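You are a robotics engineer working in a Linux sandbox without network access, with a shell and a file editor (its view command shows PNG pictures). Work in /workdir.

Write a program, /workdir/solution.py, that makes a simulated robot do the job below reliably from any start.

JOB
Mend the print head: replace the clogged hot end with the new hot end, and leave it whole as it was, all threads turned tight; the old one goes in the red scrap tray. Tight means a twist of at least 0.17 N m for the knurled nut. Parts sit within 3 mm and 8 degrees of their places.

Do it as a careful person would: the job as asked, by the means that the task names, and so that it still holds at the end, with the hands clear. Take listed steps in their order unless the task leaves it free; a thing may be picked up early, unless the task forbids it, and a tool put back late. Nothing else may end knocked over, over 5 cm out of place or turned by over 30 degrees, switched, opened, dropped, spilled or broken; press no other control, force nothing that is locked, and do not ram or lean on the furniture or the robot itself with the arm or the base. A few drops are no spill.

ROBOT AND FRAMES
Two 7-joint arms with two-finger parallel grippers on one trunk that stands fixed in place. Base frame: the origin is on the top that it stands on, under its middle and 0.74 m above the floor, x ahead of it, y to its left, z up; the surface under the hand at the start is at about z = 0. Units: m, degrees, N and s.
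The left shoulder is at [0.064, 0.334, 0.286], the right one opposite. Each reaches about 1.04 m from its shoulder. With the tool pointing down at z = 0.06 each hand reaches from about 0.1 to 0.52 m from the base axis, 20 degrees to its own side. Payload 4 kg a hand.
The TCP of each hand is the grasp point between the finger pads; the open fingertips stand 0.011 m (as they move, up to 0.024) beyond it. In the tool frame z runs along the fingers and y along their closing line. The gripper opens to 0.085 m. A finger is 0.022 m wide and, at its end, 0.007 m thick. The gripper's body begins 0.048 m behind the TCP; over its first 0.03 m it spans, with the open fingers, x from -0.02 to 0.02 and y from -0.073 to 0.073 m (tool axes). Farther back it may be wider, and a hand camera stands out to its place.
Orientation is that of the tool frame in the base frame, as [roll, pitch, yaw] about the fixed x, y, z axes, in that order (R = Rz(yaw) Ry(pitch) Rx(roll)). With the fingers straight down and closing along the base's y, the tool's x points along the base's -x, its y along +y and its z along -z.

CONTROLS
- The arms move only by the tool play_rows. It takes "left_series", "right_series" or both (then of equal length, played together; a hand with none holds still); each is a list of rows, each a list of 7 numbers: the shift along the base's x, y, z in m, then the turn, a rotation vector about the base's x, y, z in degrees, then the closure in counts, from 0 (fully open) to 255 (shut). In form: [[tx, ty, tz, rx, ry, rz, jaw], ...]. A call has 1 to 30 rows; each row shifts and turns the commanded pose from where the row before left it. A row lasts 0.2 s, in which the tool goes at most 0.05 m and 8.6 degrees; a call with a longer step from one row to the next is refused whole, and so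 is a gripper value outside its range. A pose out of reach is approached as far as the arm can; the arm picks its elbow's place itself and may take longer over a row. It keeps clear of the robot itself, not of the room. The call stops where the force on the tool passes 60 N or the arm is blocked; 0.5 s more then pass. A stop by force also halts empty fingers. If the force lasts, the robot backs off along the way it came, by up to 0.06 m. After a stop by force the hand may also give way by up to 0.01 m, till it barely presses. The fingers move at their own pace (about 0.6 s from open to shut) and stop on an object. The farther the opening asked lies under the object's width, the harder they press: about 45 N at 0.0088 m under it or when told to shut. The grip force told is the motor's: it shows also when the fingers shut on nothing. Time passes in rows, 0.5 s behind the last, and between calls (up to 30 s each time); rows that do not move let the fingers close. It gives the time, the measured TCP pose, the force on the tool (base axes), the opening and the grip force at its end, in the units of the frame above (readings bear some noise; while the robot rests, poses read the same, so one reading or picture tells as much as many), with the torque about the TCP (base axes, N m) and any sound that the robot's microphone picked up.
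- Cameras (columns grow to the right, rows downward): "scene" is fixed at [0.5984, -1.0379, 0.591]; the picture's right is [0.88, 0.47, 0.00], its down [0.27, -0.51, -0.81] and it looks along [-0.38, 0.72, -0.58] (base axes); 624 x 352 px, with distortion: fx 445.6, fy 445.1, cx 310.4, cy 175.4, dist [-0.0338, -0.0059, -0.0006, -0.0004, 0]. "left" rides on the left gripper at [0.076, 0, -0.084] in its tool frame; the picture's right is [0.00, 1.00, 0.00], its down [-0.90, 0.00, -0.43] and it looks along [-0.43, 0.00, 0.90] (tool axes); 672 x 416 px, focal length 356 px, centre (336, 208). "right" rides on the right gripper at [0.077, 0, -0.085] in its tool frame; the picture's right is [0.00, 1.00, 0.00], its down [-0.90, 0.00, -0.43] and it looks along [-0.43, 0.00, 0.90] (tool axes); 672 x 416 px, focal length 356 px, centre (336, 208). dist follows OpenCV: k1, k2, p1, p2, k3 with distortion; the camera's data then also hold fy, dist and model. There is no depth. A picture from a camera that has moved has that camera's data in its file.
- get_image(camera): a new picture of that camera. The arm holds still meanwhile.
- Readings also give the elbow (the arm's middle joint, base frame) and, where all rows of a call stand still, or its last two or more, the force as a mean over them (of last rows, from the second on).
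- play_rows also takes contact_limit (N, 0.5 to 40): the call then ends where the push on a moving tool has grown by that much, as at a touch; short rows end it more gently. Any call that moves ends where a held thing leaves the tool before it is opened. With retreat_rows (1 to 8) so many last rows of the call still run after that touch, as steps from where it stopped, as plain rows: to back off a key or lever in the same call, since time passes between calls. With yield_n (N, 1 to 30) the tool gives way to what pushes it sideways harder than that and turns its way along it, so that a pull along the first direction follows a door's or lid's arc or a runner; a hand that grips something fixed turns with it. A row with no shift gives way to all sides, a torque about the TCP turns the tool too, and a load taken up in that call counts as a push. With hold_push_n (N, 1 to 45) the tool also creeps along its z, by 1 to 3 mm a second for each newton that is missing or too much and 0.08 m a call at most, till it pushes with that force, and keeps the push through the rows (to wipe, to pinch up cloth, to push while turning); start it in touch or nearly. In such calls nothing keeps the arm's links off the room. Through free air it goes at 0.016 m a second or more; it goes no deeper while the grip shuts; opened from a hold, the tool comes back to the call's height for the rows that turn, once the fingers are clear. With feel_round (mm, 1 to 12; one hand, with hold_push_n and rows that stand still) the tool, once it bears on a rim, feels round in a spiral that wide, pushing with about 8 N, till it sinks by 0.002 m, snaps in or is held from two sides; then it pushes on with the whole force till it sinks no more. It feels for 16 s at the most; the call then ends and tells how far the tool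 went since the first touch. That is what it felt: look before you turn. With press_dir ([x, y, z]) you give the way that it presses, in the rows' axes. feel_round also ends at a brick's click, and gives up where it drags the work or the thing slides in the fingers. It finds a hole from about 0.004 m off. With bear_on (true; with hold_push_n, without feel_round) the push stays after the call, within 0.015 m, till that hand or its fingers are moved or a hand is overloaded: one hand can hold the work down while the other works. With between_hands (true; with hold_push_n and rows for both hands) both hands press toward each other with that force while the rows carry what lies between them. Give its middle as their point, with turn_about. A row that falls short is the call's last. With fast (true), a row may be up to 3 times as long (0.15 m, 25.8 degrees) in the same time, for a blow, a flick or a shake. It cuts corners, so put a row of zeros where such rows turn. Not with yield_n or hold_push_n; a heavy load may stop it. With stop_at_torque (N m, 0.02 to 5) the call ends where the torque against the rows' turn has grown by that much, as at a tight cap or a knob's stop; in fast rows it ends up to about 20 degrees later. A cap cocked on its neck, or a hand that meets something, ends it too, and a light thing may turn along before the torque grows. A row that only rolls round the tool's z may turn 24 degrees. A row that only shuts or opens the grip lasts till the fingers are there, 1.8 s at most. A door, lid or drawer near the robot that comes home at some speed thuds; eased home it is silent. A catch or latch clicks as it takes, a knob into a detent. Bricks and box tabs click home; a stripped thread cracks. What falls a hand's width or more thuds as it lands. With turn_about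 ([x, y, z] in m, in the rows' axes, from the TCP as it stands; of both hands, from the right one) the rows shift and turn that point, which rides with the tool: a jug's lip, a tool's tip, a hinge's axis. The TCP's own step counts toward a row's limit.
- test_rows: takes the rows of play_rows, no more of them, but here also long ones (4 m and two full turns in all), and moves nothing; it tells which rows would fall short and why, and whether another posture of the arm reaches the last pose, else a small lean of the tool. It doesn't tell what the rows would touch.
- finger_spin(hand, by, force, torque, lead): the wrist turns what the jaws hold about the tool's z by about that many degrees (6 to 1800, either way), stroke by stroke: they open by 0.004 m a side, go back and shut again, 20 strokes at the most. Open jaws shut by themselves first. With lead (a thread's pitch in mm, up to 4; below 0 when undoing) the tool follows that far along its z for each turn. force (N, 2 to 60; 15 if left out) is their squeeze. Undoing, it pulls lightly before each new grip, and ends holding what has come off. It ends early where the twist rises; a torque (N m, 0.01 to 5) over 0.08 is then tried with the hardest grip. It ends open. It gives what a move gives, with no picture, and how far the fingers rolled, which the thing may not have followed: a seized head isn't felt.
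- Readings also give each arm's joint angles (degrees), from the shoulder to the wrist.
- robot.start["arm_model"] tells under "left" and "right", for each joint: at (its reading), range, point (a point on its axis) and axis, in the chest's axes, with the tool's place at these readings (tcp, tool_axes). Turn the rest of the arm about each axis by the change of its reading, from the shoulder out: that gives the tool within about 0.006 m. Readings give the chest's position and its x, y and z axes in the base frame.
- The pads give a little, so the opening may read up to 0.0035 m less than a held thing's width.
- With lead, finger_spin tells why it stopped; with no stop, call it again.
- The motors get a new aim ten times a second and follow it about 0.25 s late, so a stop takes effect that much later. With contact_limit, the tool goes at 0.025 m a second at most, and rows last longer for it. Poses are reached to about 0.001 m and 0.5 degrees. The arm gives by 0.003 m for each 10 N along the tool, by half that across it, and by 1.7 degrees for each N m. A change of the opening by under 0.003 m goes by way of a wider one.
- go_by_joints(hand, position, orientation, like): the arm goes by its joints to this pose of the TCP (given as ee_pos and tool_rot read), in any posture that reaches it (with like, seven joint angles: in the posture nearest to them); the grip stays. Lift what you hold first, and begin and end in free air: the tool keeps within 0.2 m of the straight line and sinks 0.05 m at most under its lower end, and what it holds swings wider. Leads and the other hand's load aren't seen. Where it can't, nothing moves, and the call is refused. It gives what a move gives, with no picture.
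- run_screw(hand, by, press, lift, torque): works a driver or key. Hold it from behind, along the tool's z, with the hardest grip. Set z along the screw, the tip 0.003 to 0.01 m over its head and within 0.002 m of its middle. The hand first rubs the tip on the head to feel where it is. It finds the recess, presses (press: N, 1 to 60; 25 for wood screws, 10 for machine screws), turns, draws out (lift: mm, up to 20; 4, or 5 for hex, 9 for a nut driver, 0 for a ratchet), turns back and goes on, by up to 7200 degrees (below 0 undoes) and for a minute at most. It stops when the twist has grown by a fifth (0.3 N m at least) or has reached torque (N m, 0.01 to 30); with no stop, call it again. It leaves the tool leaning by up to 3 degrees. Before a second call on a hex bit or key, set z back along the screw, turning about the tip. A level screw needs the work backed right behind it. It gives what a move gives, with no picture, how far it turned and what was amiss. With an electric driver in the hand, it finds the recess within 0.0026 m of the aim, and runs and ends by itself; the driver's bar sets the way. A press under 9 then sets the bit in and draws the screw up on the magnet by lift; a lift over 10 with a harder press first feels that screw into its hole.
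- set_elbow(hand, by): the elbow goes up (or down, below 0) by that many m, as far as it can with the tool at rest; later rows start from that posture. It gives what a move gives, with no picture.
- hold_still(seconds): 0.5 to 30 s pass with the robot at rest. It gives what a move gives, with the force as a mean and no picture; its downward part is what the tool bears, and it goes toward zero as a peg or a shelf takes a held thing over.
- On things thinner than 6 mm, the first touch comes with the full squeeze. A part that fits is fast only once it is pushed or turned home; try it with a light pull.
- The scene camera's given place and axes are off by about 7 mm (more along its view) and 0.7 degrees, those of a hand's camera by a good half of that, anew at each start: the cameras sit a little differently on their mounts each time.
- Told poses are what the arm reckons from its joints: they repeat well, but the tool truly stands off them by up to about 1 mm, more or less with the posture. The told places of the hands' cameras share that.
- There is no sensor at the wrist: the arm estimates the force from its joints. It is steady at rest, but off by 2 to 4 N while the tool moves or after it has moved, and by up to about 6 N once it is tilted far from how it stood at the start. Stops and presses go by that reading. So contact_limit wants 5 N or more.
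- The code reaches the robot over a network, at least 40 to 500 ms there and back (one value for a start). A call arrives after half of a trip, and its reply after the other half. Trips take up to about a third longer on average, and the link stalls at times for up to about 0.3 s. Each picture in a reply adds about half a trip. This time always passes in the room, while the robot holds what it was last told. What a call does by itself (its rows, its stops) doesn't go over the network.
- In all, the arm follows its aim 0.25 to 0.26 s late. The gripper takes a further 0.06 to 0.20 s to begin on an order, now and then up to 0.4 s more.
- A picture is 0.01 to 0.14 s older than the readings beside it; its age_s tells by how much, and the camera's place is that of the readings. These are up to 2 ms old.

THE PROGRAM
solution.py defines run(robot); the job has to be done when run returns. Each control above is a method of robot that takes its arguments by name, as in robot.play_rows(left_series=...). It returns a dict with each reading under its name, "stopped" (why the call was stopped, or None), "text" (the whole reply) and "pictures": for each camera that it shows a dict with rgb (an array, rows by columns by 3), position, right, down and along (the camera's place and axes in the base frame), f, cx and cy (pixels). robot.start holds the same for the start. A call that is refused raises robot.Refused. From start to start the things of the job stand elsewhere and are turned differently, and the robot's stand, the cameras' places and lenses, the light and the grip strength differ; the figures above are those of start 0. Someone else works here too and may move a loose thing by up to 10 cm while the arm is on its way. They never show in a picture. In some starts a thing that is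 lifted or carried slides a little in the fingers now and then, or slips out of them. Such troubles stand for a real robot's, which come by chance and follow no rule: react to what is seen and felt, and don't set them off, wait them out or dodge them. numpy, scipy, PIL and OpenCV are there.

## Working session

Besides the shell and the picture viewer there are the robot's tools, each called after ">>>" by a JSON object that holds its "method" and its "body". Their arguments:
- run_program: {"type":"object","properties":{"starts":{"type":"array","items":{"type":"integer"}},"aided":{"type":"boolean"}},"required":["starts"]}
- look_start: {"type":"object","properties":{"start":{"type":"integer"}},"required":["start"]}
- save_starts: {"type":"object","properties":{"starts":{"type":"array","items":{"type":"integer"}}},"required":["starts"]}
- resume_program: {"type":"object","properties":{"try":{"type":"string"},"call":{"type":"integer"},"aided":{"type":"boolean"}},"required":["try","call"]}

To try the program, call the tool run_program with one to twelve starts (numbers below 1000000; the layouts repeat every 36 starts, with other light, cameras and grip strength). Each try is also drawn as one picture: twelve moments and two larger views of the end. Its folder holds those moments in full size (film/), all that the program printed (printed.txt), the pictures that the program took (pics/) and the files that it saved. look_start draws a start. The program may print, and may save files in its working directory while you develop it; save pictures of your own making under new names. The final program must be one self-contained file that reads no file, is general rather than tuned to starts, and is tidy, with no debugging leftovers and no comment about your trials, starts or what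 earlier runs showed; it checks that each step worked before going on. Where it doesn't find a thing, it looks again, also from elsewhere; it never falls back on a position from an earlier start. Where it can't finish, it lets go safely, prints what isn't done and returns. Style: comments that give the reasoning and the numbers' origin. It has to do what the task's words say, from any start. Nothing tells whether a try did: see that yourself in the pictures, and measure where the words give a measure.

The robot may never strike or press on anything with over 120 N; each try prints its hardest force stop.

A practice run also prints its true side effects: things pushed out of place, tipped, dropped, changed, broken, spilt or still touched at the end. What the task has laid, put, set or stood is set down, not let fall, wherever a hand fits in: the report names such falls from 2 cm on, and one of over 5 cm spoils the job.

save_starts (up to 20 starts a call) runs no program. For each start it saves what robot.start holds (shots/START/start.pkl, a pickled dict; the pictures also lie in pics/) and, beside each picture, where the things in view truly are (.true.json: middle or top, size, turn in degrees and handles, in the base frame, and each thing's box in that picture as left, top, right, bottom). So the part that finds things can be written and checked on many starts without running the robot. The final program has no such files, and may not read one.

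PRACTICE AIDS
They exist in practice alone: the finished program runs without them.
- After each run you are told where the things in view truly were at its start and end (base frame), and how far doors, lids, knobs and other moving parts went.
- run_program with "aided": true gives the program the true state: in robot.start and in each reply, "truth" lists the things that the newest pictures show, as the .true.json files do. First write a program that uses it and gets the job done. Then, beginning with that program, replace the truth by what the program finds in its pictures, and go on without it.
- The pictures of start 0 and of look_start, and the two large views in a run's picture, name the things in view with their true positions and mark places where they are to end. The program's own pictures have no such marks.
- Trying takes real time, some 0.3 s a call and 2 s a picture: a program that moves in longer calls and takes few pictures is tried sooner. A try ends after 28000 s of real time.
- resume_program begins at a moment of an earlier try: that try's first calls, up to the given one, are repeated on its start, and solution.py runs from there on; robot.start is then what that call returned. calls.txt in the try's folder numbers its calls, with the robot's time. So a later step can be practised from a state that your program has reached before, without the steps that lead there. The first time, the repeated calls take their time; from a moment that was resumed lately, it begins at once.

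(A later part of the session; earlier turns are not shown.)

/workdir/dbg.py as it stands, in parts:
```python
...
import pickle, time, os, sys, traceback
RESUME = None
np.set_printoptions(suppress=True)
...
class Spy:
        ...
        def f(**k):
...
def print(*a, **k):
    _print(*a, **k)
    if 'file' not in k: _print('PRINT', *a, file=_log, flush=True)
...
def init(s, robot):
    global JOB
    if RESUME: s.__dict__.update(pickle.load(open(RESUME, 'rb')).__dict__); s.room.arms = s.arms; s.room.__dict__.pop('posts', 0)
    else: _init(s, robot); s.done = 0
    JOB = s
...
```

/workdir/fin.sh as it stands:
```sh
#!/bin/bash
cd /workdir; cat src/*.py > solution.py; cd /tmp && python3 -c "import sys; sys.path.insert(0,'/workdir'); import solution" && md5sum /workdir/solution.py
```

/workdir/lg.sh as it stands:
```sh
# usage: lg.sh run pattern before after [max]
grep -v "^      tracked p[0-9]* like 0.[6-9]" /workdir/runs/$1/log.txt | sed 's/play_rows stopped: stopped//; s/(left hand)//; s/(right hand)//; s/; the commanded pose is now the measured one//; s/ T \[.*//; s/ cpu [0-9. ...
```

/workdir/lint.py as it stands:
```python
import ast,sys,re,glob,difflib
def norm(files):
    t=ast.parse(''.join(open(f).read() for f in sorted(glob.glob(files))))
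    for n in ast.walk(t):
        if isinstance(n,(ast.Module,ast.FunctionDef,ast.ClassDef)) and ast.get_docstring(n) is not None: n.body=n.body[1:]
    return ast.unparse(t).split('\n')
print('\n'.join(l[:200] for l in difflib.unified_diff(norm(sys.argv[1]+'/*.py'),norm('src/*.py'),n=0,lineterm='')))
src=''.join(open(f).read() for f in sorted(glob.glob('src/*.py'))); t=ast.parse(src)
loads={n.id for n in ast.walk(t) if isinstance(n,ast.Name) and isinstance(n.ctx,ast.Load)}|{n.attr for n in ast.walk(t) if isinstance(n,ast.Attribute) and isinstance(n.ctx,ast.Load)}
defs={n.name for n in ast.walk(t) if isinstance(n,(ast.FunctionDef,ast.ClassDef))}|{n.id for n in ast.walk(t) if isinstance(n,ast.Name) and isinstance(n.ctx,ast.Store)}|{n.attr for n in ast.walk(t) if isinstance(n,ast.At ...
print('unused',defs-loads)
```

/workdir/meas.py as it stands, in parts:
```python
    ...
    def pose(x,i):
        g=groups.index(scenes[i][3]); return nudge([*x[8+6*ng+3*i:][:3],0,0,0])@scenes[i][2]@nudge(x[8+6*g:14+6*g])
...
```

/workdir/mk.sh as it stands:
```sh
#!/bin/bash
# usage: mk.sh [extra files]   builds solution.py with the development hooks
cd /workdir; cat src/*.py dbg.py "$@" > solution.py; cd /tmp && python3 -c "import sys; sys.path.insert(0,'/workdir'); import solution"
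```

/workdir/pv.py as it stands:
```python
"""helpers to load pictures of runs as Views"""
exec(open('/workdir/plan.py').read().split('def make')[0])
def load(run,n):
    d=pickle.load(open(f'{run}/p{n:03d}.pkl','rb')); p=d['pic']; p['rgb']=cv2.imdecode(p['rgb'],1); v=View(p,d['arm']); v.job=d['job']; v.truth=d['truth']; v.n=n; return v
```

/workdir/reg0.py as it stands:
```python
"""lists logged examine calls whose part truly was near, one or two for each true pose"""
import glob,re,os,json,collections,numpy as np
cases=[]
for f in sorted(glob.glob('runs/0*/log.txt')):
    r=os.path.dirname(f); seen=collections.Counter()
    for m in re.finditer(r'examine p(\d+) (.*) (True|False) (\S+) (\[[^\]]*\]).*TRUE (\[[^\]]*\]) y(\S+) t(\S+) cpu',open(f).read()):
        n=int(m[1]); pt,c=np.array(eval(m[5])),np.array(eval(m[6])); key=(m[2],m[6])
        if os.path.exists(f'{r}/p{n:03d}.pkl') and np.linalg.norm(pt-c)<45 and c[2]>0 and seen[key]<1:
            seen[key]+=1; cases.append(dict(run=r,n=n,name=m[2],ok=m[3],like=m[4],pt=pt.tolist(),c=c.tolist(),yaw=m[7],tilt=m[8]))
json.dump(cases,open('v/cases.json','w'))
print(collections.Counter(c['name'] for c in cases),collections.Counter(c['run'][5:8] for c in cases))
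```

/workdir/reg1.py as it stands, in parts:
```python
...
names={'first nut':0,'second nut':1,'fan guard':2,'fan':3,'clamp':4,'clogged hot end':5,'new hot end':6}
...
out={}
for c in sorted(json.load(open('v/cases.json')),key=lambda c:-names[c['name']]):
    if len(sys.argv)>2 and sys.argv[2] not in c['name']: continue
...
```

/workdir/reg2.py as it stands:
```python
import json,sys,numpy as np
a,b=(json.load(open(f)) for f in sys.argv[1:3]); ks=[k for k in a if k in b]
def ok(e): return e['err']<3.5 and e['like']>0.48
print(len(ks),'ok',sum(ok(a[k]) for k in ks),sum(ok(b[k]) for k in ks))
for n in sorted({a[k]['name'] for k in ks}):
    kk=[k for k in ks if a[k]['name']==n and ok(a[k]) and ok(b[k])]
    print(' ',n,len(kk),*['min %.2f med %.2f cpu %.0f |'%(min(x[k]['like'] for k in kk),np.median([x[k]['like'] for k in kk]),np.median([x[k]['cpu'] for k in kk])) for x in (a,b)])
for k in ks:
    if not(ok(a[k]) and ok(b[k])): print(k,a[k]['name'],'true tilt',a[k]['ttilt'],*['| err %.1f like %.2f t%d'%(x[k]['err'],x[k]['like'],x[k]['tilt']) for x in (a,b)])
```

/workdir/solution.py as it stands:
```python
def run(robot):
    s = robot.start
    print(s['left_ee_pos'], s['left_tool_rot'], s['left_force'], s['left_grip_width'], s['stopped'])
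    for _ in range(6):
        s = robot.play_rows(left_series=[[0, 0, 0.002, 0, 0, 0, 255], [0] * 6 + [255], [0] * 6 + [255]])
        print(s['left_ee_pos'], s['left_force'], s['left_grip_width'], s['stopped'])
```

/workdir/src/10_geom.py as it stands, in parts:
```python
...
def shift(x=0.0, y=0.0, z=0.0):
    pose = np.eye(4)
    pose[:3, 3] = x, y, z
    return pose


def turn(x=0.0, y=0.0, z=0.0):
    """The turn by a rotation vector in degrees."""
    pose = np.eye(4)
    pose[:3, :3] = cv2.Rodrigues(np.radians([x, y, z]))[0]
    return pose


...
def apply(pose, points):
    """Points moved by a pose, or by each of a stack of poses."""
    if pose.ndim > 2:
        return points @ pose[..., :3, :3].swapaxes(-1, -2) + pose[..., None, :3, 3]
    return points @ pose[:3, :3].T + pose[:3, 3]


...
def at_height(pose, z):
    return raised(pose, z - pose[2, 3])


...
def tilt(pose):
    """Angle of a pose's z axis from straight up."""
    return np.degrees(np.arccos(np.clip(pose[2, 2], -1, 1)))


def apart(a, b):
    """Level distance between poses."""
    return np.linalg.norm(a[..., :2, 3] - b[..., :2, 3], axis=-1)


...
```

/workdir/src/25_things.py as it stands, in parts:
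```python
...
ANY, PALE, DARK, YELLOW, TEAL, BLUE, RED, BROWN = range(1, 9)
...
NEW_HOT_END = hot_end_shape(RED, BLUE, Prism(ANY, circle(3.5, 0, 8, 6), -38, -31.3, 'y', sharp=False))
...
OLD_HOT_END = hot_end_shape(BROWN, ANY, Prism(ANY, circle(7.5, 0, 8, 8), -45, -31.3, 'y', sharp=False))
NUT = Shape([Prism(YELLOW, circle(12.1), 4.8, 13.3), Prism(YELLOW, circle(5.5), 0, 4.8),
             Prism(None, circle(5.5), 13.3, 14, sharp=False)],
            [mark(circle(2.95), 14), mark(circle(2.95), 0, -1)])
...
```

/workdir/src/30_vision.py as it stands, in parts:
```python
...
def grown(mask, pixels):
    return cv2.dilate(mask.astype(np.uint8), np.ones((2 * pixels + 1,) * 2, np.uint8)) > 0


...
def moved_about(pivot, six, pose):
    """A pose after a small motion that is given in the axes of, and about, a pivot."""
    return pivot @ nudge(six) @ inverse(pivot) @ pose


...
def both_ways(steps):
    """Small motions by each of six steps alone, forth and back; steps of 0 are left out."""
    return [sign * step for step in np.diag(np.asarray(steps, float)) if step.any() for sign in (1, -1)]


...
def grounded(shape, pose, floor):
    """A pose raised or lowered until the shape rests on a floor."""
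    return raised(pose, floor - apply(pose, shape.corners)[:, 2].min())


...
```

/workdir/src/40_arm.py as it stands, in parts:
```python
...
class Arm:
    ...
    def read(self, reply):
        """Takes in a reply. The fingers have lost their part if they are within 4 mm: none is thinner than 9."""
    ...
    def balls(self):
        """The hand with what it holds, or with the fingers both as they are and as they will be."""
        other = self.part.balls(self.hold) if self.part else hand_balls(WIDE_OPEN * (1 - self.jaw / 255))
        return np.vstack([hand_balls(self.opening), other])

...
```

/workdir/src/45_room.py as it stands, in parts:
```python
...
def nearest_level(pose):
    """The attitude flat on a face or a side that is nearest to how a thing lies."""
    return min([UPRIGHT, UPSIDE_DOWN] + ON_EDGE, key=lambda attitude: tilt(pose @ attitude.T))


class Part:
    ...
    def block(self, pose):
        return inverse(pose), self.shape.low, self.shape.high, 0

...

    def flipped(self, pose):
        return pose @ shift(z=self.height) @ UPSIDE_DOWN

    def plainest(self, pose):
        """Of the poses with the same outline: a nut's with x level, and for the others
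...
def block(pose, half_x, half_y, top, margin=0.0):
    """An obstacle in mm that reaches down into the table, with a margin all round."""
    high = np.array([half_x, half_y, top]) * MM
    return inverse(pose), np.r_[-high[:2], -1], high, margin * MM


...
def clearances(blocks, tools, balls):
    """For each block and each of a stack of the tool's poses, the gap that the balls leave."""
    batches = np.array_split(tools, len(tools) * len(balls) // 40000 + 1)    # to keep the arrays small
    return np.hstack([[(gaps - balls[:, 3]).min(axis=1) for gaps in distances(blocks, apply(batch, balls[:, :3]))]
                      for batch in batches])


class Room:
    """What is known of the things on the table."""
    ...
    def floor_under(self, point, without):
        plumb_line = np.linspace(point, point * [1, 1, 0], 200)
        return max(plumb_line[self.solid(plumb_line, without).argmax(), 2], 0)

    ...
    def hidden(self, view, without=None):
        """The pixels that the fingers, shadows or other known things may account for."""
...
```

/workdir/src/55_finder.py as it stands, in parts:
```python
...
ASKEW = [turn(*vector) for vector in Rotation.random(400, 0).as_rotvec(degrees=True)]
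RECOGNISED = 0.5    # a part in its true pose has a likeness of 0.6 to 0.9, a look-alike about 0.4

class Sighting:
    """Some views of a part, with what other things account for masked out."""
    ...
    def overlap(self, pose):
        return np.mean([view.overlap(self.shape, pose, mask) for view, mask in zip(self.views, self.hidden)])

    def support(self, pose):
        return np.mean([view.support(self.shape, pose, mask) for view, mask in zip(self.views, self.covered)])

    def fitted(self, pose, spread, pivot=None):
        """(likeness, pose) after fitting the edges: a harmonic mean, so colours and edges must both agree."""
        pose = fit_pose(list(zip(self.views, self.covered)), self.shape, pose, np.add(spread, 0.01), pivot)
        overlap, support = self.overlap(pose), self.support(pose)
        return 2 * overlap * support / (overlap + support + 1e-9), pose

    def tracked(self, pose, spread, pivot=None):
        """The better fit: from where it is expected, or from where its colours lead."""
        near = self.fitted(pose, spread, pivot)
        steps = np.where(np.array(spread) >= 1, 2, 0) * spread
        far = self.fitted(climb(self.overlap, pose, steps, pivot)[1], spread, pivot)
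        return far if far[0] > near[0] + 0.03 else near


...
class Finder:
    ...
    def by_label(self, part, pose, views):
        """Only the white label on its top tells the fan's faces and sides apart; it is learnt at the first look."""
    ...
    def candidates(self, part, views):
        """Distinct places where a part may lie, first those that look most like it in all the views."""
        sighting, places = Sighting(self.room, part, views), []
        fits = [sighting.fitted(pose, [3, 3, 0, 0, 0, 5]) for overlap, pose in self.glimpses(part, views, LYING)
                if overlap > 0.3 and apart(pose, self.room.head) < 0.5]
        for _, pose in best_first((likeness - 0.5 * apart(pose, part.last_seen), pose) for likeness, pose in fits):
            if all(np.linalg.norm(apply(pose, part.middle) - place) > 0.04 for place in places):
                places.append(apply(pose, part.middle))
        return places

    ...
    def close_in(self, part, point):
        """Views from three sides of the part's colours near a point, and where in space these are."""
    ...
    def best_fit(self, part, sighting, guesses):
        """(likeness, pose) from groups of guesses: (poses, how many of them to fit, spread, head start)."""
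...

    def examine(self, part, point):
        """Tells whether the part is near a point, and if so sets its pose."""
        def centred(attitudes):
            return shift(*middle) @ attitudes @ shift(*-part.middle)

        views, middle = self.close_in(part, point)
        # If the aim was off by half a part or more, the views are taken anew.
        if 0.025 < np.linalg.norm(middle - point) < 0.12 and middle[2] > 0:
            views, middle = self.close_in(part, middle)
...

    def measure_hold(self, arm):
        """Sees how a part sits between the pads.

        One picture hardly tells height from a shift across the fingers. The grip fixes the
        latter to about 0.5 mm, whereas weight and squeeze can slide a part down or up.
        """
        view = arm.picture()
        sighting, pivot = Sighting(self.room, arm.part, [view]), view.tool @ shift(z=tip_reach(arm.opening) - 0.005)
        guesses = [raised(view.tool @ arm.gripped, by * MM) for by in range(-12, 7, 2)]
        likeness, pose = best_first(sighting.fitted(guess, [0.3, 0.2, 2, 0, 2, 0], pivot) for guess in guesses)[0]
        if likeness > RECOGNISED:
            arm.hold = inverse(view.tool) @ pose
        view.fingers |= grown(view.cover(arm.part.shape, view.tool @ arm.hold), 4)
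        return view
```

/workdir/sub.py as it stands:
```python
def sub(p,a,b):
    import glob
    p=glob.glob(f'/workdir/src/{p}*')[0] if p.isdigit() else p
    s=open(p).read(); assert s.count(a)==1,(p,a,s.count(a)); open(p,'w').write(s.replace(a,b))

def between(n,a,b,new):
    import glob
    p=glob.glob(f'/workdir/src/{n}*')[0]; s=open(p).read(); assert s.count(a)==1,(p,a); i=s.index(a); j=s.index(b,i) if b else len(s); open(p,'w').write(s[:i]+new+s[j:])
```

```bash
cd /workdir && export OMP_NUM_THREADS=1 OPENBLAS_NUM_THREADS=1 && python3 - <<'EOF'
from sub import sub
sub('45', '''    def blocks(self, without=None):
''', '''    def plate(self):
        """The carriage plate as an obstacle: it reaches out 50 mm under the nozzle and 40 mm the other way."""
        return block(at_height(self.new.seat, 0) @ shift(y=-5 * MM), 42, 45, 30)

    def blocks(self, without=None):
''')
sub('45', '''            # The carriage plate reaches out 50 mm under the nozzle and 40 mm the other way.
            blocks += [block(at_height(self.new.seat, 0) @ shift(y=-5 * MM), 42, 45, 30),
                       block(self.head, 130, 10, 23, 1), block(self.head, 38, 26, CLAMP_Z)]
''', '''            blocks += [self.plate(), block(self.head, 130, 10, 23, 1), block(self.head, 38, 26, CLAMP_Z)]
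''')
sub('60', '''        if (arm.pose @ arm.hold)[2, 3] > 0.026:    # the plate's underside
''', '''        beside = clearances([self.room.plate()], arm.pose[None], arm.balls()).min() > 2 * MM
        if beside or (arm.pose @ arm.hold)[2, 3] > 0.026:    # the plate's underside
''')
EOF
./fin.sh
cat > o17.py <<'EOF'
"""find_old's two likenesses, and the old hot end's likeness in its later single views"""
exec(open('pv.py').read())
import re
for r in sorted(glob.glob('runs/032_*')+glob.glob('runs/026_*')):
    L=open(r+'/log.txt').read(); ms=list(re.finditer(r'tracked p(\d+) like (\S+).*\n +check clogged',L)); n=int(ms[0][1])
    v=load(r,n-1); room=v.job.room; s=Sighting(room,room.old,[v]); out=['%.2f'%s.fitted(room.old.seat@turn(z=y),[1,1,0,0,0,1])[0] for y in (0,180)]+['| checks']
    for m in ms:
        v=load(r,int(m[1])); room=v.job.room; l,P=Sighting(room,room.old,[v]).tracked(room.old.pose,[2,2,0,0,0,3]); out.append('%s>%.2f(%.1f)'%(m[2],l,apart(P,room.old.pose)*1000))
    out.append('| holds')
    for k in range(n+1,n+7):
        v=load(r,k); a=v.arm
        if a.part and a.part.name.startswith('clog'):
            a.picture=lambda:v; s=Sighting(v.job.room,a.part,[load(r,k)]); v.job.finder.measure_hold(a); P=v.tool@a.hold; o,u=s.overlap(P),s.support(P); out.append('%.2f(%.1f)'%(2*o*u/(o+u),(a.hold-a.gripped)[2,3]*1000))
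    print(r[5:],*out,flush=True)
EOF
python3 o17.py; python3 reg2.py v/regA.json v/regB.json
```

```text
b6531af2b59bb9b66e37f4a1ed1eb5eb  /workdir/solution.py
026_start111 0.76 0.69 | checks 0.78>0.87(0.1) 0.78>0.88(0.5) 0.81>0.82(0.4) 0.72>0.71(0.6) | holds 0.82(-0.7) 0.80(-0.8) 0.83(-0.3) 0.76(-0.4)
026_start38 0.86 0.75 | checks 0.79>0.86(0.3) 0.78>0.88(0.9) 0.71>0.64(0.2) 0.77>0.65(0.5) | holds 0.80(-1.2) 0.78(-1.3) 0.85(-0.3) 0.70(-0.4)
026_start39 0.83 0.70 | checks 0.80>0.87(0.1) 0.76>0.87(2.2) 0.77>0.81(0.5) 0.69>0.72(1.0) | holds 0.76(0.2) 0.76(0.2) 0.83(-0.8) 0.76(-0.9)
026_start44 0.85 0.73 | checks 0.78>0.86(0.0) 0.78>0.84(2.0) 0.78>0.85(0.4) 0.77>0.81(0.7) 0.69>0.69(0.6) | holds 0.78(0.8) 0.75(0.7) 0.80(0.4)
026_start48 0.84 0.71 | checks 0.81>0.90(0.1) 0.81>0.80(0.2) 0.73>0.81(0.2) | holds 0.83(-0.3) 0.73(-0.4)
026_start52 0.84 0.74 | checks 0.78>0.87(0.1) 0.72>0.78(0.1) 0.69>0.73(0.4) | holds 0.80(-1.1) 0.78(-1.1)
026_start64 0.79 0.71 | checks 0.79>0.88(0.3) 0.75>0.86(3.2) 0.64>0.84(1.2) 0.67>0.73(1.5) | holds 0.86(-1.3) 0.73(-0.4) 0.77(-2.1) 0.83(-0.2)
026_start68 0.82 0.70 | checks 0.77>0.85(0.2) 0.63>0.74(1.4) 0.67>0.79(1.2) 0.66>0.72(4.1) | holds 0.78(-1.1) 0.73(-1.2) 0.83(-1.0) 0.81(-0.9)
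026_start69 0.82 0.71 | checks 0.74>0.82(0.7) 0.79>0.87(1.2) 0.79>0.81(0.4) 0.74>0.71(1.1) | holds 0.83(-2.1) 0.79(-2.1) 0.82(-0.3) 0.76(-0.3)
026_start75 0.73 0.68 | checks 0.75>0.83(0.2) 0.81>0.89(1.1) 0.80>0.83(0.8) 0.77>0.76(1.0) | holds 0.80(-2.3) 0.80(-0.9) 0.85(0.6) 0.69(6.2)
026_start84 0.89 0.76 | checks 0.80>0.88(0.4) 0.80>0.81(0.2) 0.76>0.82(0.2) | holds 0.81(-0.4) 0.72(0.9)
026_start88 0.86 0.76 | checks 0.76>0.86(0.1) 0.70>0.75(0.5) 0.73>0.76(1.2) | holds 0.84(-0.7) 0.82(-0.8)
032_start366 0.84 0.73 | checks 0.77>0.85(0.1) 0.74>0.80(2.3) 0.73>0.49(0.3) 0.82>0.67(2.1) | holds 0.82(-1.1) 0.79(-1.1) 0.76(-0.3) 0.73(-0.3)
032_start367 0.85 0.75 | checks 0.75>0.85(0.2) 0.79>0.89(2.7) 0.76>0.73(0.4) 0.65>0.72(0.5) | holds 0.80(-1.1) 0.80(-1.3) 0.87(0.8) 0.67(6.1)
032_start369 0.85 0.74 | checks 0.79>0.87(0.3) 0.74>0.84(0.2) 0.73>0.80(0.5) 0.70>0.71(0.3) | holds 0.81(-1.3) 0.78(-1.4) 0.78(-0.0) 0.85(0.0)
032_start370 0.84 0.74 | checks 0.79>0.87(0.5) 0.64>0.61(0.2) 0.75>0.77(0.1) 0.74>0.78(0.4) 0.78>0.78(0.4) | holds 0.78(0.2)
032_start371 0.84 0.73 | checks 0.78>0.86(0.5) 0.76>0.83(1.5) 0.80>0.82(0.6) 0.70>0.71(0.3) | holds 0.81(-0.2) 0.83(-0.2) 0.79(0.1) 0.77(0.1)
032_start373 0.84 0.72 | checks 0.78>0.86(0.2) 0.76>0.84(0.9) 0.79>0.79(0.1) 0.70>0.71(0.3) | holds 0.82(-0.2) 0.79(-0.2) 0.79(0.1) 0.70(-0.1)
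032_start374 0.84 0.74 | checks 0.78>0.85(0.2) 0.78>0.88(0.9) 0.83>0.81(0.4) 0.79>0.77(0.4) | holds 0.83(0.2) 0.78(0.1) 0.81(-0.5) 0.67(-0.6)
032_start375 0.84 0.73 | checks 0.78>0.87(0.3) 0.73>0.82(1.0) 0.67>0.55(0.8) 0.76>0.69(0.6) | holds 0.81(-0.1) 0.79(-0.2) 0.80(-0.2) 0.27(-0.2)
032_start377 0.83 0.73 | checks 0.76>0.84(0.2) 0.73>0.85(0.8) 0.72>0.81(0.5) 0.72>0.74(0.8) | holds 0.82(0.1) 0.76(0.0) 0.82(0.2) 0.82(0.2)
032_start378 0.84 0.73 | checks 0.78>0.86(0.5) 0.78>0.85(0.7) 0.81>0.81(0.4) 0.78>0.78(1.0) | holds 0.81(-1.4) 0.81(-1.5) 0.80(0.8) 0.77(0.9)
032_start379 0.86 0.75 | checks 0.77>0.83(0.2) 0.77>0.85(1.0) 0.78>0.81(1.3) 0.71>0.73(0.2) | holds 0.79(-1.0) 0.79(-1.0) 0.82(0.4) 0.76(1.8)
032_start393 0.87 0.75 | checks 0.78>0.86(0.2) 0.51>0.54(0.7) 0.54>0.52(0.6) | holds 0.86(-1.1)
144 ok 138 140
  clamp 12 min 0.77 med 0.85 cpu 10 | min 0.76 med 0.82 cpu 9 |
  clogged hot end 8 min 0.66 med 0.71 cpu 16 | min 0.63 med 0.69 cpu 18 |
  fan 14 min 0.76 med 0.83 cpu 14 | min 0.76 med 0.83 cpu 19 |
  fan guard 17 min 0.78 med 0.89 cpu 15 | min 0.78 med 0.88 cpu 16 |
  first nut 31 min 0.62 med 0.78 cpu 6 | min 0.62 med 0.77 cpu 6 |
  new hot end 17 min 0.77 med 0.81 cpu 14 | min 0.76 med 0.80 cpu 15 |
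  second nut 39 min 0.66 med 0.81 cpu 8 | min 0.65 med 0.81 cpu 7 |
032_start370:33 clogged hot end true tilt 0 | err 20.7 like 0.42 t90 | err 1.2 like 0.68 t2
032_start393:33 clogged hot end true tilt 0 | err 31.3 like 0.42 t90 | err 0.6 like 0.65 t1
032_start393:79 clogged hot end true tilt 0 | err 31.4 like 0.44 t90 | err 31.4 like 0.44 t90
025_start3:52 fan true tilt 152 | err 13.1 like 0.43 t71 | err 11.3 like 0.51 t88
025_start3:195 fan true tilt 152 | err 9.6 like 0.47 t62 | err 10.8 like 0.49 t64
025_start5:23 second nut true tilt 90 | err 3.6 like 0.55 t36 | err 3.6 like 0.55 t36
```

```bash
cd /workdir && export OMP_NUM_THREADS=1 OPENBLAS_NUM_THREADS=1 && sleep 30; cp src_bak6/25_things.py src/ && python3 - <<'EOF'
from sub import sub
sub('30', '''        # Shadows and the red tray lie under a thing rather than over it, so they count as the table does.
        ground = (self.dim[window] | hidden[window] & (colours == RED)) & ~in_front
        counted = (~hidden[window] | in_front | ground) & ~self.fingers[window]
        counted &= grown(canvas, rim) & (canvas != ANY)
        table = np.bincount((canvas * 9 + np.where(ground, PALE, colours))[counted], minlength=81).reshape(9, 9)
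''', '''        counted = (~hidden[window] | in_front) & ~self.fingers[window]
        counted &= grown(canvas, rim) & (canvas != ANY)
        table = np.bincount(canvas[counted] * 9 + colours[counted], minlength=81).reshape(9, 9)
''')
sub('45', '''        self.sides = ON_EDGE[:2] if shape is NUT else ON_EDGE
        self.attitudes = [UPRIGHT, UPSIDE_DOWN] + self.sides + [ON_RIM] * (shape is NUT)
''', '''        self.is_hot_end = shape in (NEW_HOT_END, OLD_HOT_END)
        # The ways that it can come to rest; a hot end is the same on opposite faces and cannot stand on its ends.
        self.sides = ON_EDGE[:2] if shape is NUT else ON_EDGE[2:3] if self.is_hot_end else ON_EDGE
        self.attitudes = [UPRIGHT] + [UPSIDE_DOWN] * (not self.is_hot_end) + self.sides + [ON_RIM] * (shape is NUT)
''')
sub('45', '''off the middle
        self.is_hot_end = shape in (NEW_HOT_END, OLD_HOT_END)
''', '''off the middle
''')
sub('55', '''        # Flat on something or back in its seat''', '''        # In a shadow, colours do not tell which way a hot end points, so all its turns are fitted.
        turns = len(STANDING) if part.is_hot_end else 4
        # Flat on something or back in its seat''')
sub('55', "centred(STANDING @ attitude)], 4, flat, 0.04)", "centred(STANDING @ attitude)], turns, flat, 0.04)")
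EOF
grep -n "\.sides\|\.attitudes" src/*.py | cut -c1-150; python3 lint.py src_bak6; sed -i 's/seen\[key\]<1:/seen[key]<(4 if "032" in r and "clog" in m[2] else 1):/' reg0.py; python3 reg0.py
(nohup python3 reg1.py v/regD.json "new hot" > /tmp/rd 2>&1 &); timeout 530 python3 reg1.py v/regC.json clogged >/dev/null; python3 reg2.py v/regA.json v/regD.json; python3 -c "
import json
for k,e in json.load(open('v/regC.json')).items(): print(k,e)"
```

```text
src/45_room.py:32:        self.sides = ON_EDGE[:2] if shape is NUT else ON_EDGE[2:3] if self.is_hot_end else ON_EDGE
src/45_room.py:33:        self.attitudes = [UPRIGHT] + [UPSIDE_DOWN] * (not self.is_hot_end) + self.sides + [ON_RIM] * (shape is NUT)
src/55_finder.py:187:                   for attitude in part.attitudes for floor in {0, self.room.floor_under(middle, part)}]
src/60_handler.py:57:            goal = self.stopover(part, goal, part.sides, part.turning_grips(UPRIGHT))
--- 
+++ 
@@ -359,0 +360,3 @@
+def grounded(shape, pose, floor):
+    return raised(pose, floor - apply(pose, shape.corners)[:, 2].min())
+
@@ -361 +363,0 @@
-    corners = apply(attitude, shape.corners)
@@ -363 +365 @@
-    return shift(middle[0] - centre[0], middle[1] - centre[1], floor - corners[:, 2].min()) @ attitude
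+    return grounded(shape, shift(middle[0] - centre[0], middle[1] - centre[1]) @ attitude, floor)
@@ -657,2 +659,3 @@
-        self.sides = ON_EDGE[:2] if shape is NUT else ON_EDGE
-        self.attitudes = [UPRIGHT, UPSIDE_DOWN] + self.sides + [ON_RIM] * (shape is NUT)
+        self.is_hot_end = shape in (NEW_HOT_END, OLD_HOT_END)
+        self.sides = ON_EDGE[:2] if shape is NUT else ON_EDGE[2:3] if self.is_hot_end else ON_EDGE
+        self.attitudes = [UPRIGHT] + [UPSIDE_DOWN] * (not self.is_hot_end) + self.sides + [ON_RIM] * (shape is NUT)
@@ -660 +662,0 @@
-        self.is_hot_end = shape in (NEW_HOT_END, OLD_HOT_END)
@@ -774,0 +777,3 @@
+    def plate(self):
+        return block(at_height(self.new.seat, 0) @ shift(y=-5 * MM), 42, 45, 30)
+
@@ -778 +783 @@
-            blocks += [block(at_height(self.new.seat, 0) @ shift(y=-5 * MM), 42, 45, 30), block(self.head, 130, 10, 23, 1), block(self.head, 38, 26, CLAMP_Z)]
+            blocks += [self.plate(), block(self.head, 130, 10, 23, 1), block(self.head, 38, 26, CLAMP_Z)]
@@ -1075,0 +1081,3 @@
+
+        def centred(attitudes):
+            return shift(*middle) @ attitudes @ shift(*-part.middle)
@@ -1081 +1089,2 @@
-        guesses = [([lying(part.shape, yaw @ attitude, middle, floor) for yaw in STANDING], 3, flat, 0.04) for attitude in part.attitudes for floor in {0, self.room.floor_under(middle, part)}]
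+        turns = len(STANDING) if part.is_hot_end else 4
+        guesses = [([grounded(part.shape, pose, floor) for pose in centred(STANDING @ attitude)], turns, flat, 0.04) for attitude in part.attitudes for floor in {0, self.room.floor_under(middle, part
@@ -1083 +1092 @@
-        guesses += [([shift(*middle) @ attitude @ shift(*-part.middle) for attitude in attitudes], 10, free, 0) for attitudes in (LYING, ASKEW)]
+        guesses += [(centred(attitudes), 10, free, 0) for attitudes in (LYING, ASKEW)]
@@ -1086 +1095 @@
-            jolted = [moved_about(shift(*apply(pose, part.middle)), jolt, twin) for twin in (pose, part.flipped(pose)) for jolt in both_ways([3, 3, 3, 15, 15, 15])]
+            jolted = [moved_about(shift(*apply(pose, part.middle)), jolt, twin) for twin in (pose, part.flipped(pose) @ turn(z=180)) for jolt in [np.zeros(6)] + both_ways([3, 3, 3, 15, 15, 15])]
@@ -1281 +1290,2 @@
-        if (arm.pose @ arm.hold)[2, 3] > 0.026:
+        beside = clearances([self.room.plate()], arm.pose[None], arm.balls()).min() > 2 * MM
+        if beside or (arm.pose @ arm.hold)[2, 3] > 0.026:
unused {'_', '__init__', 'run'}
Counter({'second nut': 40, 'first nut': 36, 'clogged hot end': 20, 'fan guard': 17, 'new hot end': 17, 'fan': 16, 'clamp': 12}) Counter({'025': 75, '029': 29, '032': 17, '030': 15, '026': 10, '021': 6, '023': 6})
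17 ok 17 17
  new hot end 17 min 0.77 med 0.81 cpu 14 | min 0.77 med 0.81 cpu 23 |
025_start0:60 {'name': 'clogged hot end', 'err': 0.1, 'like': 0.71, 'tilt': 0, 'ttilt': '0', 'cpu': 21}
025_start14:50 {'name': 'clogged hot end', 'err': 1.4, 'like': 0.82, 'tilt': 76, 'ttilt': '76', 'cpu': 39}
025_start14:61 {'name': 'clogged hot end', 'err': 0.3, 'like': 0.77, 'tilt': 0, 'ttilt': '0', 'cpu': 33}
025_start31:73 {'name': 'clogged hot end', 'err': 1.1, 'like': 0.66, 'tilt': 90, 'ttilt': '90', 'cpu': 24}
025_start31:83 {'name': 'clogged hot end', 'err': 1.0, 'like': 0.71, 'tilt': 0, 'ttilt': '0', 'cpu': 24}
025_start4:40 {'name': 'clogged hot end', 'err': 1.0, 'like': 0.71, 'tilt': 0, 'ttilt': '0', 'cpu': 25}
026_start44:33 {'name': 'clogged hot end', 'err': 0.8, 'like': 0.67, 'tilt': 0, 'ttilt': '0', 'cpu': 24}
032_start370:33 {'name': 'clogged hot end', 'err': 1.3, 'like': 0.72, 'tilt': 1, 'ttilt': '0', 'cpu': 70}
032_start370:45 {'name': 'clogged hot end', 'err': 1.2, 'like': 0.7, 'tilt': 1, 'ttilt': '0', 'cpu': 69}
032_start370:56 {'name': 'clogged hot end', 'err': 0.4, 'like': 0.68, 'tilt': 0, 'ttilt': '0', 'cpu': 59}
032_start393:33 {'name': 'clogged hot end', 'err': 0.6, 'like': 0.67, 'tilt': 0, 'ttilt': '0', 'cpu': 38}
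032_start393:36 {'name': 'clogged hot end', 'err': 0.6, 'like': 0.67, 'tilt': 1, 'ttilt': '0', 'cpu': 44}
032_start393:52 {'name': 'clogged hot end', 'err': 1.0, 'like': 0.61, 'tilt': 73, 'ttilt': '0', 'cpu': 44}
```

```bash
cd /workdir && export OMP_NUM_THREADS=1 OPENBLAS_NUM_THREADS=1 && python3 - <<'EOF'
from sub import sub, between
between('55', '    def examine(self, part, point):', '    def measure_hold(', '''    def flat_guesses(self, part, middle):
        """Groups of guesses for a part that lies flat on the table or on what is under its middle.

        That is the simplest explanation, so it has a head start. In a shadow, colours do not
        tell which way a hot end points, so all of its turns are fitted.
        """
        count = len(STANDING) if part.is_hot_end else 4
        return [([grounded(part.shape, pose, floor) for pose in part.centred(middle, STANDING @ attitude)],
                 count, ON_TABLE, 0.04)
                for attitude in part.attitudes for floor in {0, self.room.floor_under(middle, part)}]

    def examine(self, part, point):
        """Tells whether the part is near a point, and if so sets its pose."""
        views, middle = self.close_in(part, point)
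        # If the aim was off by half a part or more, the views are taken anew.
        if 0.025 < np.linalg.norm(middle - point) < 0.12 and middle[2] > 0:
            views, middle = self.close_in(part, middle)
        sighting = Sighting(self.room, part, views)
        guesses = self.flat_guesses(part, middle)
        guesses += [([part.seat], 1, [1, 1, 2, 0, 0, 1], 0.04), ([part.seat], 1, ANYHOW, 0)]
        guesses += [(part.centred(middle, attitudes), 10, ANYHOW, 0) for attitudes in (LYING, ASKEW)]
        likeness, pose = self.best_fit(part, sighting, guesses)
        # Edges hold a fit in the nearest hollow. So it is jolted every way, turned end over end
        # and, if it leans, laid flat, for as long as that helps.
        for _ in range(4):
            middle, twins = apply(pose, part.middle), [pose, part.flipped(pose) @ turn(z=180)]
            jolted = twins + [moved_about(shift(*middle), jolt, twin)
                              for twin in twins for jolt in both_ways([3, 3, 3, 15, 15, 15])]
            guesses = self.flat_guesses(part, middle) if tilt(pose @ nearest_level(pose).T) > 5 else []
            better = self.best_fit(part, sighting, guesses + [(jolted, len(jolted), ANYHOW, 0)])
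            if better[0] < likeness + 0.01:
                break
            likeness, pose = better
        if likeness > RECOGNISED:
            part.pose = self.by_label(part, part.plainest(pose), views)
        return likeness > RECOGNISED

''')
sub('55', '''RECOGNISED = 0.5 ''', '''ON_TABLE, ANYHOW = [3, 3, 0, 0, 0, 5], [3, 3, 3, 6, 6, 6]    # how far such a guess may be off, in mm and degrees
RECOGNISED = 0.5 ''')
sub('55', "sighting.fitted(pose, [3, 3, 0, 0, 0, 5])", "sighting.fitted(pose, ON_TABLE)")
sub('45', '''    def flipped(self, pose):
''', '''    def centred(self, middle, attitudes):
        return shift(*middle) @ attitudes @ shift(*-self.middle)

    def flipped(self, pose):
''')
sub('/workdir/reg1.py', "for c in sorted(json.load(open('v/cases.json')),key=lambda c:-names[c['name']]):", "H=int(os.environ.get('HALF',-1))\nfor c in sorted(json.load(open('v/cases.json')),key=lambda c:-names[c['name']]-9*('clog' in c['name']))[max(H,0)::1 if H<0 else 2]:")
EOF
./fin.sh; cat > reg.sh <<'EOF'
export OMP_NUM_THREADS=1 OPENBLAS_NUM_THREADS=1; cd /workdir
HALF=0 python3 reg1.py v/h0.json > /tmp/r0 2>&1 & HALF=1 python3 reg1.py v/h1.json > /tmp/r1 2>&1; wait
python3 -c "
import json; d={**json.load(open('v/h0.json')),**json.load(open('v/h1.json'))}; json.dump(d,open('v/$1.json','w'))
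for k,e in sorted(d.items()):
    if 'clog' in e['name'] and '032' in k: print(k,e)"
python3 reg2.py v/regA.json v/$1.json
EOF
bash reg.sh regE
```

```text
02447093aef495270809ff0634dcb02e  /workdir/solution.py
Still running in the background as job /tmp/bash_jobs.1000/1bf07da5c7a7 (pid 10482).
```

```bash
cat /tmp/bash_jobs.1000/1bf07da5c7a7/stdout; cat /tmp/r0 /tmp/r1 | cut -c1-60,130-260
```

```text
02447093aef495270809ff0634dcb02e  /workdir/solution.py
032_start370:33 {'name': 'clogged hot end', 'err': 1.3, 'like': 0.72, 'tilt': 1, 'ttilt': '0', 'cpu': 67}
032_start370:45 {'name': 'clogged hot end', 'err': 1.2, 'like': 0.7, 'tilt': 1, 'ttilt': '0', 'cpu': 68}
032_start370:56 {'name': 'clogged hot end', 'err': 0.4, 'like': 0.68, 'tilt': 0, 'ttilt': '0', 'cpu': 56}
032_start393:33 {'name': 'clogged hot end', 'err': 0.6, 'like': 0.67, 'tilt': 0, 'ttilt': '0', 'cpu': 37}
032_start393:36 {'name': 'clogged hot end', 'err': 0.6, 'like': 0.67, 'tilt': 1, 'ttilt': '0', 'cpu': 46}
032_start393:52 {'name': 'clogged hot end', 'err': 0.5, 'like': 0.67, 'tilt': 0, 'ttilt': '0', 'cpu': 74}
032_start393:55 {'name': 'clogged hot end', 'err': 4.5, 'like': 0.48, 'tilt': 90, 'ttilt': '0', 'cpu': 40}
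032_start393:79 {'name': 'clogged hot end', 'err': 1.1, 'like': 0.68, 'tilt': 0, 'ttilt': '0', 'cpu': 40}
032_start393:82 {'name': 'clogged hot end', 'err': 1.1, 'like': 0.67, 'tilt': 0, 'ttilt': '0', 'cpu': 38}
032_start393:88 {'name': 'clogged hot end', 'err': 1.1, 'like': 0.67, 'tilt': 0, 'ttilt': '0', 'cpu': 39}
032_start393:98 {'name': 'clogged hot end', 'err': 1.0, 'like': 0.68, 'tilt': 0, 'ttilt': '0', 'cpu': 33}
149 ok 143 146
  clamp 12 min 0.77 med 0.85 cpu 10 | min 0.77 med 0.85 cpu 12 |
  clogged hot end 8 min 0.66 med 0.71 cpu 16 | min 0.66 med 0.71 cpu 24 |
  fan 14 min 0.76 med 0.83 cpu 14 | min 0.76 med 0.83 cpu 13 |
  fan guard 17 min 0.78 med 0.89 cpu 15 | min 0.78 med 0.89 cpu 8 |
  first nut 36 min 0.62 med 0.78 cpu 6 | min 0.62 med 0.78 cpu 6 |
  new hot end 17 min 0.77 med 0.81 cpu 14 | min 0.77 med 0.81 cpu 21 |
  second nut 39 min 0.66 med 0.81 cpu 8 | min 0.66 med 0.81 cpu 7 |
032_start370:33 clogged hot end true tilt 0 | err 20.7 like 0.42 t90 | err 1.3 like 0.72 t1
032_start393:33 clogged hot end true tilt 0 | err 31.3 like 0.42 t90 | err 0.6 like 0.67 t0
032_start393:79 clogged hot end true tilt 0 | err 31.4 like 0.44 t90 | err 1.1 like 0.68 t0
025_start3:52 fan true tilt 152 | err 13.1 like 0.43 t71 | err 13.1 like 0.43 t71
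025_start3:195 fan true tilt 152 | err 9.6 like 0.47 t62 | err 6.9 like 0.44 t90
025_start5:23 second nut true tilt 90 | err 3.6 like 0.55 t36 | err 3.6 like 0.55 t36
{'run': 'runs/021_start38', 'n': 29, 'name': 'clogged hot en26, 8], 'yaw': '-2.0', 'tilt': '0'} AttributeError("'NoneType' object has no attribute 'ndim'")
{'run': 'runs/021_start39', 'n': 27, 'name': 'clogged hot en163, 11], 'yaw': '-102.0', 'tilt': '90'} AttributeError("'NoneType' object has no attribute 'ndim'")
```

```bash
cd /workdir && python3 - <<'EOF'
from sub import sub
sub('55', "        # and, if it leans, laid flat, for as long as that helps.", "        # and, if it is not on a face, laid flat, for as long as that helps.")
sub('55', "if tilt(pose @ nearest_level(pose).T) > 5 else []", "if 5 < tilt(pose) < 175 else []")
sub('/workdir/dbg.py', "s.__dict__.update(pickle.load(open(RESUME, 'rb')).__dict__);", "d = pickle.load(open(RESUME, 'rb')); s.__dict__.update((d['job'] if isinstance(d, dict) else d).__dict__); [p.__dict__.update(attitudes=f.attitudes, sides=f.sides) for p, f in zip(s.room.parts, Room(s.arms).parts)];")
EOF
for r in 393 370; do grep "left the tool" runs/032_start$r/log.txt | cut -c1-30; grep get_image runs/032_start$r/calls.txt | sed -n 23,26p | tr '\n' ';'; echo; done
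./mk.sh && sed -i "s#^RESUME = None#RESUME = '/workdir/runs/032_start393/p024.pkl'#" solution.py
```

```text
      #232 t773 play_rows stop
230 768.3 s get_image;237 781.5 s get_image;241 787.7 s get_image;245 793.9 s get_image;
      #218 t748 play_rows stop
216 744.5 s get_image;225 763.5 s get_image;229 769.6 s get_image;235 777.6 s get_image;
```

>>> {"method": "resume_program", "body": {"try": "032_start393", "call": 237, "aided": true}}

```text
start 393: the program ran to its end; ended at 1889 s after 455 calls; force stops 0; side effects: none; picture: runs/034_start393/film.png
truly, at the start (base frame, m): hot end middle [0.299, -0.389, 0.008], turned -113.0 degrees; hot end clamp middle [0.262, -0.279, 0.047], turned -45.0 degrees; head fan middle [0.262, -0.279, 0.065], turned -45.0 degrees; fan guard middle [0.262, -0.279, 0.077], turned -45.0 degrees; knurled nut middle [0.29, -0.279, 0.089], turned -45.0 degrees; knurled nut middle [0.233, -0.279, 0.089], turned -45.0 degrees; clogged hot end middle [0.256, -0.284, 0.044], turned -45.0 degrees; red scrap tray top [0.495, -0.512, 0.004], turned -45.0 degrees; print head leaflet middle [0.401, -0.16, 0.133], turned -46.0 degrees; scrap tray middle [0.495, -0.512, 0.011], turned -45.0 degrees
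truly, at the end (base frame, m): hot end middle [0.259, -0.282, 0.044], turned -45.0 degrees; hot end clamp middle [0.261, -0.279, 0.047], turned -45.0 degrees; head fan middle [0.262, -0.278, 0.065], turned -45.0 degrees; fan guard middle [0.261, -0.279, 0.077], turned -45.0 degrees; knurled nut middle [0.29, -0.279, 0.089], turned -148.0 degrees; knurled nut middle [0.233, -0.279, 0.089], turned -117.0 degrees; clogged hot end middle [0.496, -0.512, 0.012], turned 150.0 degrees; red scrap tray top [0.495, -0.512, 0.004], turned -45.0 degrees; print head leaflet middle [0.401, -0.16, 0.133], turned -46.0 degrees
The print head is mended and the clogged hot end is in the scrap tray.
```

```bash
cd /workdir && sed -i "s#032_start393/p024.pkl#032_start370/p024.pkl#" solution.py; ./lg.sh 034_start393 "STEP 10" 0 40 | grep -v elbow
```

```text
STEP 10 scrap_old call 0 t 0
examine p10 clogged hot end True 0.55 [213, -147, 8] y-156 t0 TRUE [212, -143, 8] y-156.0 t0
grip clogged hot end left [-72.06   0.51   0.03   0.     0.     6.21] to [131.7, -87.7, 0.0] y150.0 t0.0
check clogged hot end [214.9, -150.7, -0.0] y-156.7 t0.0 | seat [-123.6, 57.4, -35.5] y-111.7 t0.0
shut #68 0.022 42.4
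lift clogged hot end w 0.022 [0.0, -0.0, 31.35] lean -0.0 roll -0.0
hold clogged hot end [0.12, 0.01, 30.06] lean 0.9 roll 0.0 like 0.71
place [131.7, -87.7, 0.0] y150.0 t0.0 963
hold clogged hot end [0.15, -0.01, 30.16] lean 1.1 roll 0.0 like 0.73
#77 t916 play_rows stopped in row 7 : touch [0.1312, -0.0882, 0.0307] w 0.022 F [0.4, -0.1, 1.2]
lower short 0.5 off [0. 0.]
grip clogged hot end right [ 71.11   0.31   0.03   1.93   9.81 -11.11] to [491.0, -518.6, 4.0] y134.9 t0.0
check clogged hot end [131.2, -87.3, -0.0] y150.2 t0.0 | seat [-227.6, 43.1, -35.5] y-164.8 t0.0
shut #101 0.022 42.5
lift clogged hot end w 0.022 [2.92, -0.0, 32.36] lean 10.0 roll -0.0
hold clogged hot end [3.08, 0.01, 32.11] lean 10.4 roll -0.0 like 0.68
place [492.6, -519.8, 4.0] y149.9 t0.0 120
hold clogged hot end [2.36, -0.05, 27.61] lean 11.0 roll 0.0 like 0.64
tray [494.0, -511.0, -0.0] y135.0 t0.0
#112 t984 play_rows stopped in row 9 : touch [0.4938, -0.5163, 0.0374] w 0.022 F [-1.0, 1.2, 2.4]
lower short 5.6 off [0.6 0.2]
check clogged hot end [492.3, -518.8, 4.0] y150.6 t0.0 | seat [332.9, -6.5, -31.5] y-164.4 t0.0
tray [495.2, -510.2, -0.0] y134.9 t0.0
STEP 11 fit new hot end call 119 t 993
grip new hot end left [ -78.05    0.69    0.03   15.88  -12.16 -127.45] to [113.9, -173.1, 0.0] y120.0 t0.0
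check new hot end [302.5, -390.0, -0.0] y-112.9 t0.0 | seat [107.7, -49.7, -35.5] y-67.8 t0.0
```

>>> {"method": "resume_program", "body": {"try": "032_start370", "call": 225, "aided": true}}

```text
start 370: the program ran to its end; ended at 1690 s after 342 calls; force stops 0; side effects: none; picture: runs/035_start370/film.png
truly, at the start (base frame, m): hot end middle [0.267, -0.178, 0.008], turned 160.0 degrees; hot end clamp middle [0.262, -0.279, 0.047], turned -45.0 degrees; head fan middle [0.262, -0.279, 0.065], turned -45.0 degrees; fan guard middle [0.262, -0.279, 0.077], turned -45.0 degrees; knurled nut middle [0.29, -0.279, 0.089], turned -45.0 degrees; knurled nut middle [0.233, -0.279, 0.089], turned -45.0 degrees; clogged hot end middle [0.256, -0.284, 0.044], turned -45.0 degrees; red scrap tray top [0.392, -0.277, 0.004], turned -134.0 degrees; print head leaflet middle [0.529, -0.143, 0.133], turned -46.0 degrees; scrap tray middle [0.392, -0.277, 0.011], turned -134.0 degrees
truly, at the end (base frame, m): hot end middle [0.259, -0.281, 0.044], turned -45.0 degrees; hot end clamp middle [0.261, -0.278, 0.047], turned -45.0 degrees; head fan middle [0.261, -0.279, 0.065], turned -45.0 degrees; fan guard middle [0.261, -0.279, 0.077], turned -45.0 degrees; knurled nut middle [0.29, -0.279, 0.089], turned -144.0 degrees; knurled nut middle [0.233, -0.279, 0.089], turned -122.0 degrees; clogged hot end middle [0.363, -0.286, 0.012], turned -149.0 degrees; red scrap tray top [0.392, -0.277, 0.004], turned -134.0 degrees; print head leaflet middle [0.529, -0.143, 0.133], turned -46.0 degrees
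The print head is mended and the clogged hot end is in the scrap tray.
```

```bash
cd /workdir && ./lg.sh 032_start379 "STEP 16" 0 32 | grep -v elbow; python3 - <<'EOF'
from sub import sub
sub('55', '''            jolted = twins + [moved_about(shift(*middle), jolt, twin)
                              for twin in twins for jolt in both_ways([3, 3, 3, 15, 15, 15])]
''', '''            jolted = twins + [moved_about(twin @ shift(*part.middle), jolt, twin) for twin in twins
                              for jolt in both_ways([3, 4, 3, 15, 15, 15])]    # a hot end's fins are 4 mm apart
''')
EOF
./fin.sh; sed -i 's/"032" in r and/("032" in r or "034" in r) and/' reg0.py; python3 reg0.py; sed -i "s/'032' in k/k>'032'/" reg.sh; bash reg.sh regF
```

```text
STEP 16 screw_on second nut call 595 t 1379
grip second nut left [-67.89   0.54   0.03  -0.     0.   -82.11] to [290.6, -278.2, 81.7] y-44.9 t0.0
check second nut [263.0, -169.9, -0.0] y-60.0 t0.0 | seat [-96.0, 57.2, -81.7] y-15.1 t0.0
shut #610 0.0241 36.7
lift second nut w 0.0241 [0.0, -0.0, 26.73] lean 0.0 roll -0.0
hold second nut [-0.11, 0.01, 27.44] lean 0.1 roll -0.0 like 0.79
place [290.6, -278.2, 81.7] y-44.9 t0.0 1
hold second nut [-0.22, -0.02, 35.39] lean -0.4 roll -0.0 like 0.80
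place [352.3, -224.1, 10.0] y-60.0 t0.0 5932
hold second nut [-0.42, -0.01, 35.63] lean -0.6 roll -0.0 like 0.80
#624 t1416 play_rows stopped in row 10 : touch [0.353, -0.2247, 0.0351] w 0.0241 F [-1.4, 0.8, 2.2]
lower short -0.6 off [ 0.3 -0.4]
PRINT Trouble: the second nut did not go in.
grip second nut left [-62.13   0.63   0.03  -0.    -0.    62.13] to [290.6, -278.2, 81.7] y-44.9 t0.0
check second nut [352.7, -224.9, -0.0] y-60.0 t0.0 | seat [6.3, 81.6, -81.7] y-15.1 t0.0
shut #649 0.0223 36.8
lift second nut w 0.0223 [0.0, -0.0, 26.73] lean -0.0 roll -0.0
hold second nut [0.03, -0.01, 25.87] lean -0.0 roll 0.0 like 0.74
place [290.6, -278.2, 81.7] y-44.9 t0.0 1
hold second nut [-0.11, -0.04, 26.33] lean -0.4 roll 0.0 like 0.73
homed False [ 0.2 -0.4  0.3]
#661 t1460 play_rows stopped in row 10 : touch [0.2903, -0.2782, 0.1132] w 0.022 F [-1.3, -0.3, 1.2]
lower short 0.2 off [-0.2  0.1]
#662 t1524 finger_spin fingers rolled: 980.0; strokes: 6 [0.2905, -0.2783, 0.1114] w 0.0345 F [-2.1, 0.8, 0.8]
#663 t1596 finger_spin fingers rolled: 900.0; strokes: 6 [0.2903, -0.2782, 0.1098] w 0.0345 F [-0.8, 1.7, 0.7]
#664 t1634 finger_spin fingers rolled: 310.0; strokes: 4; stopped: the twist at the wrist rose to the torque asked for [0.2903, -0.2782, 0.1094] w 0.0345 F [-1.5, -0.3, 0.8]
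check second nut [290.4, -278.1, 81.2] y-44.9 t0.0 | seat [-0.2, 0.0, -0.5] y-0.0 t0.0
STEP 17 tighten first nut call 671 t 1641
#689 t1675 finger_spin fingers rolled: 21.0; strokes: 2; stopped: the twist at the wrist rose to the torque asked for [0.2346, -0.2783, 0.1075] w 0.0351 F [-0.9, 0.3, 1.5]
83250c8b34dea66219eb9074a9ded36f  /workdir/solution.py
Counter({'second nut': 40, 'first nut': 36, 'clogged hot end': 22, 'fan guard': 17, 'new hot end': 17, 'fan': 16, 'clamp': 12}) Counter({'025': 75, '029': 29, '032': 17, '030': 15, '026': 10, '021': 6, '023': 6, '034': 1, '035': 1})
Still running in the background as job /tmp/bash_jobs.1000/b0c347c468d7 (pid 10914).
```

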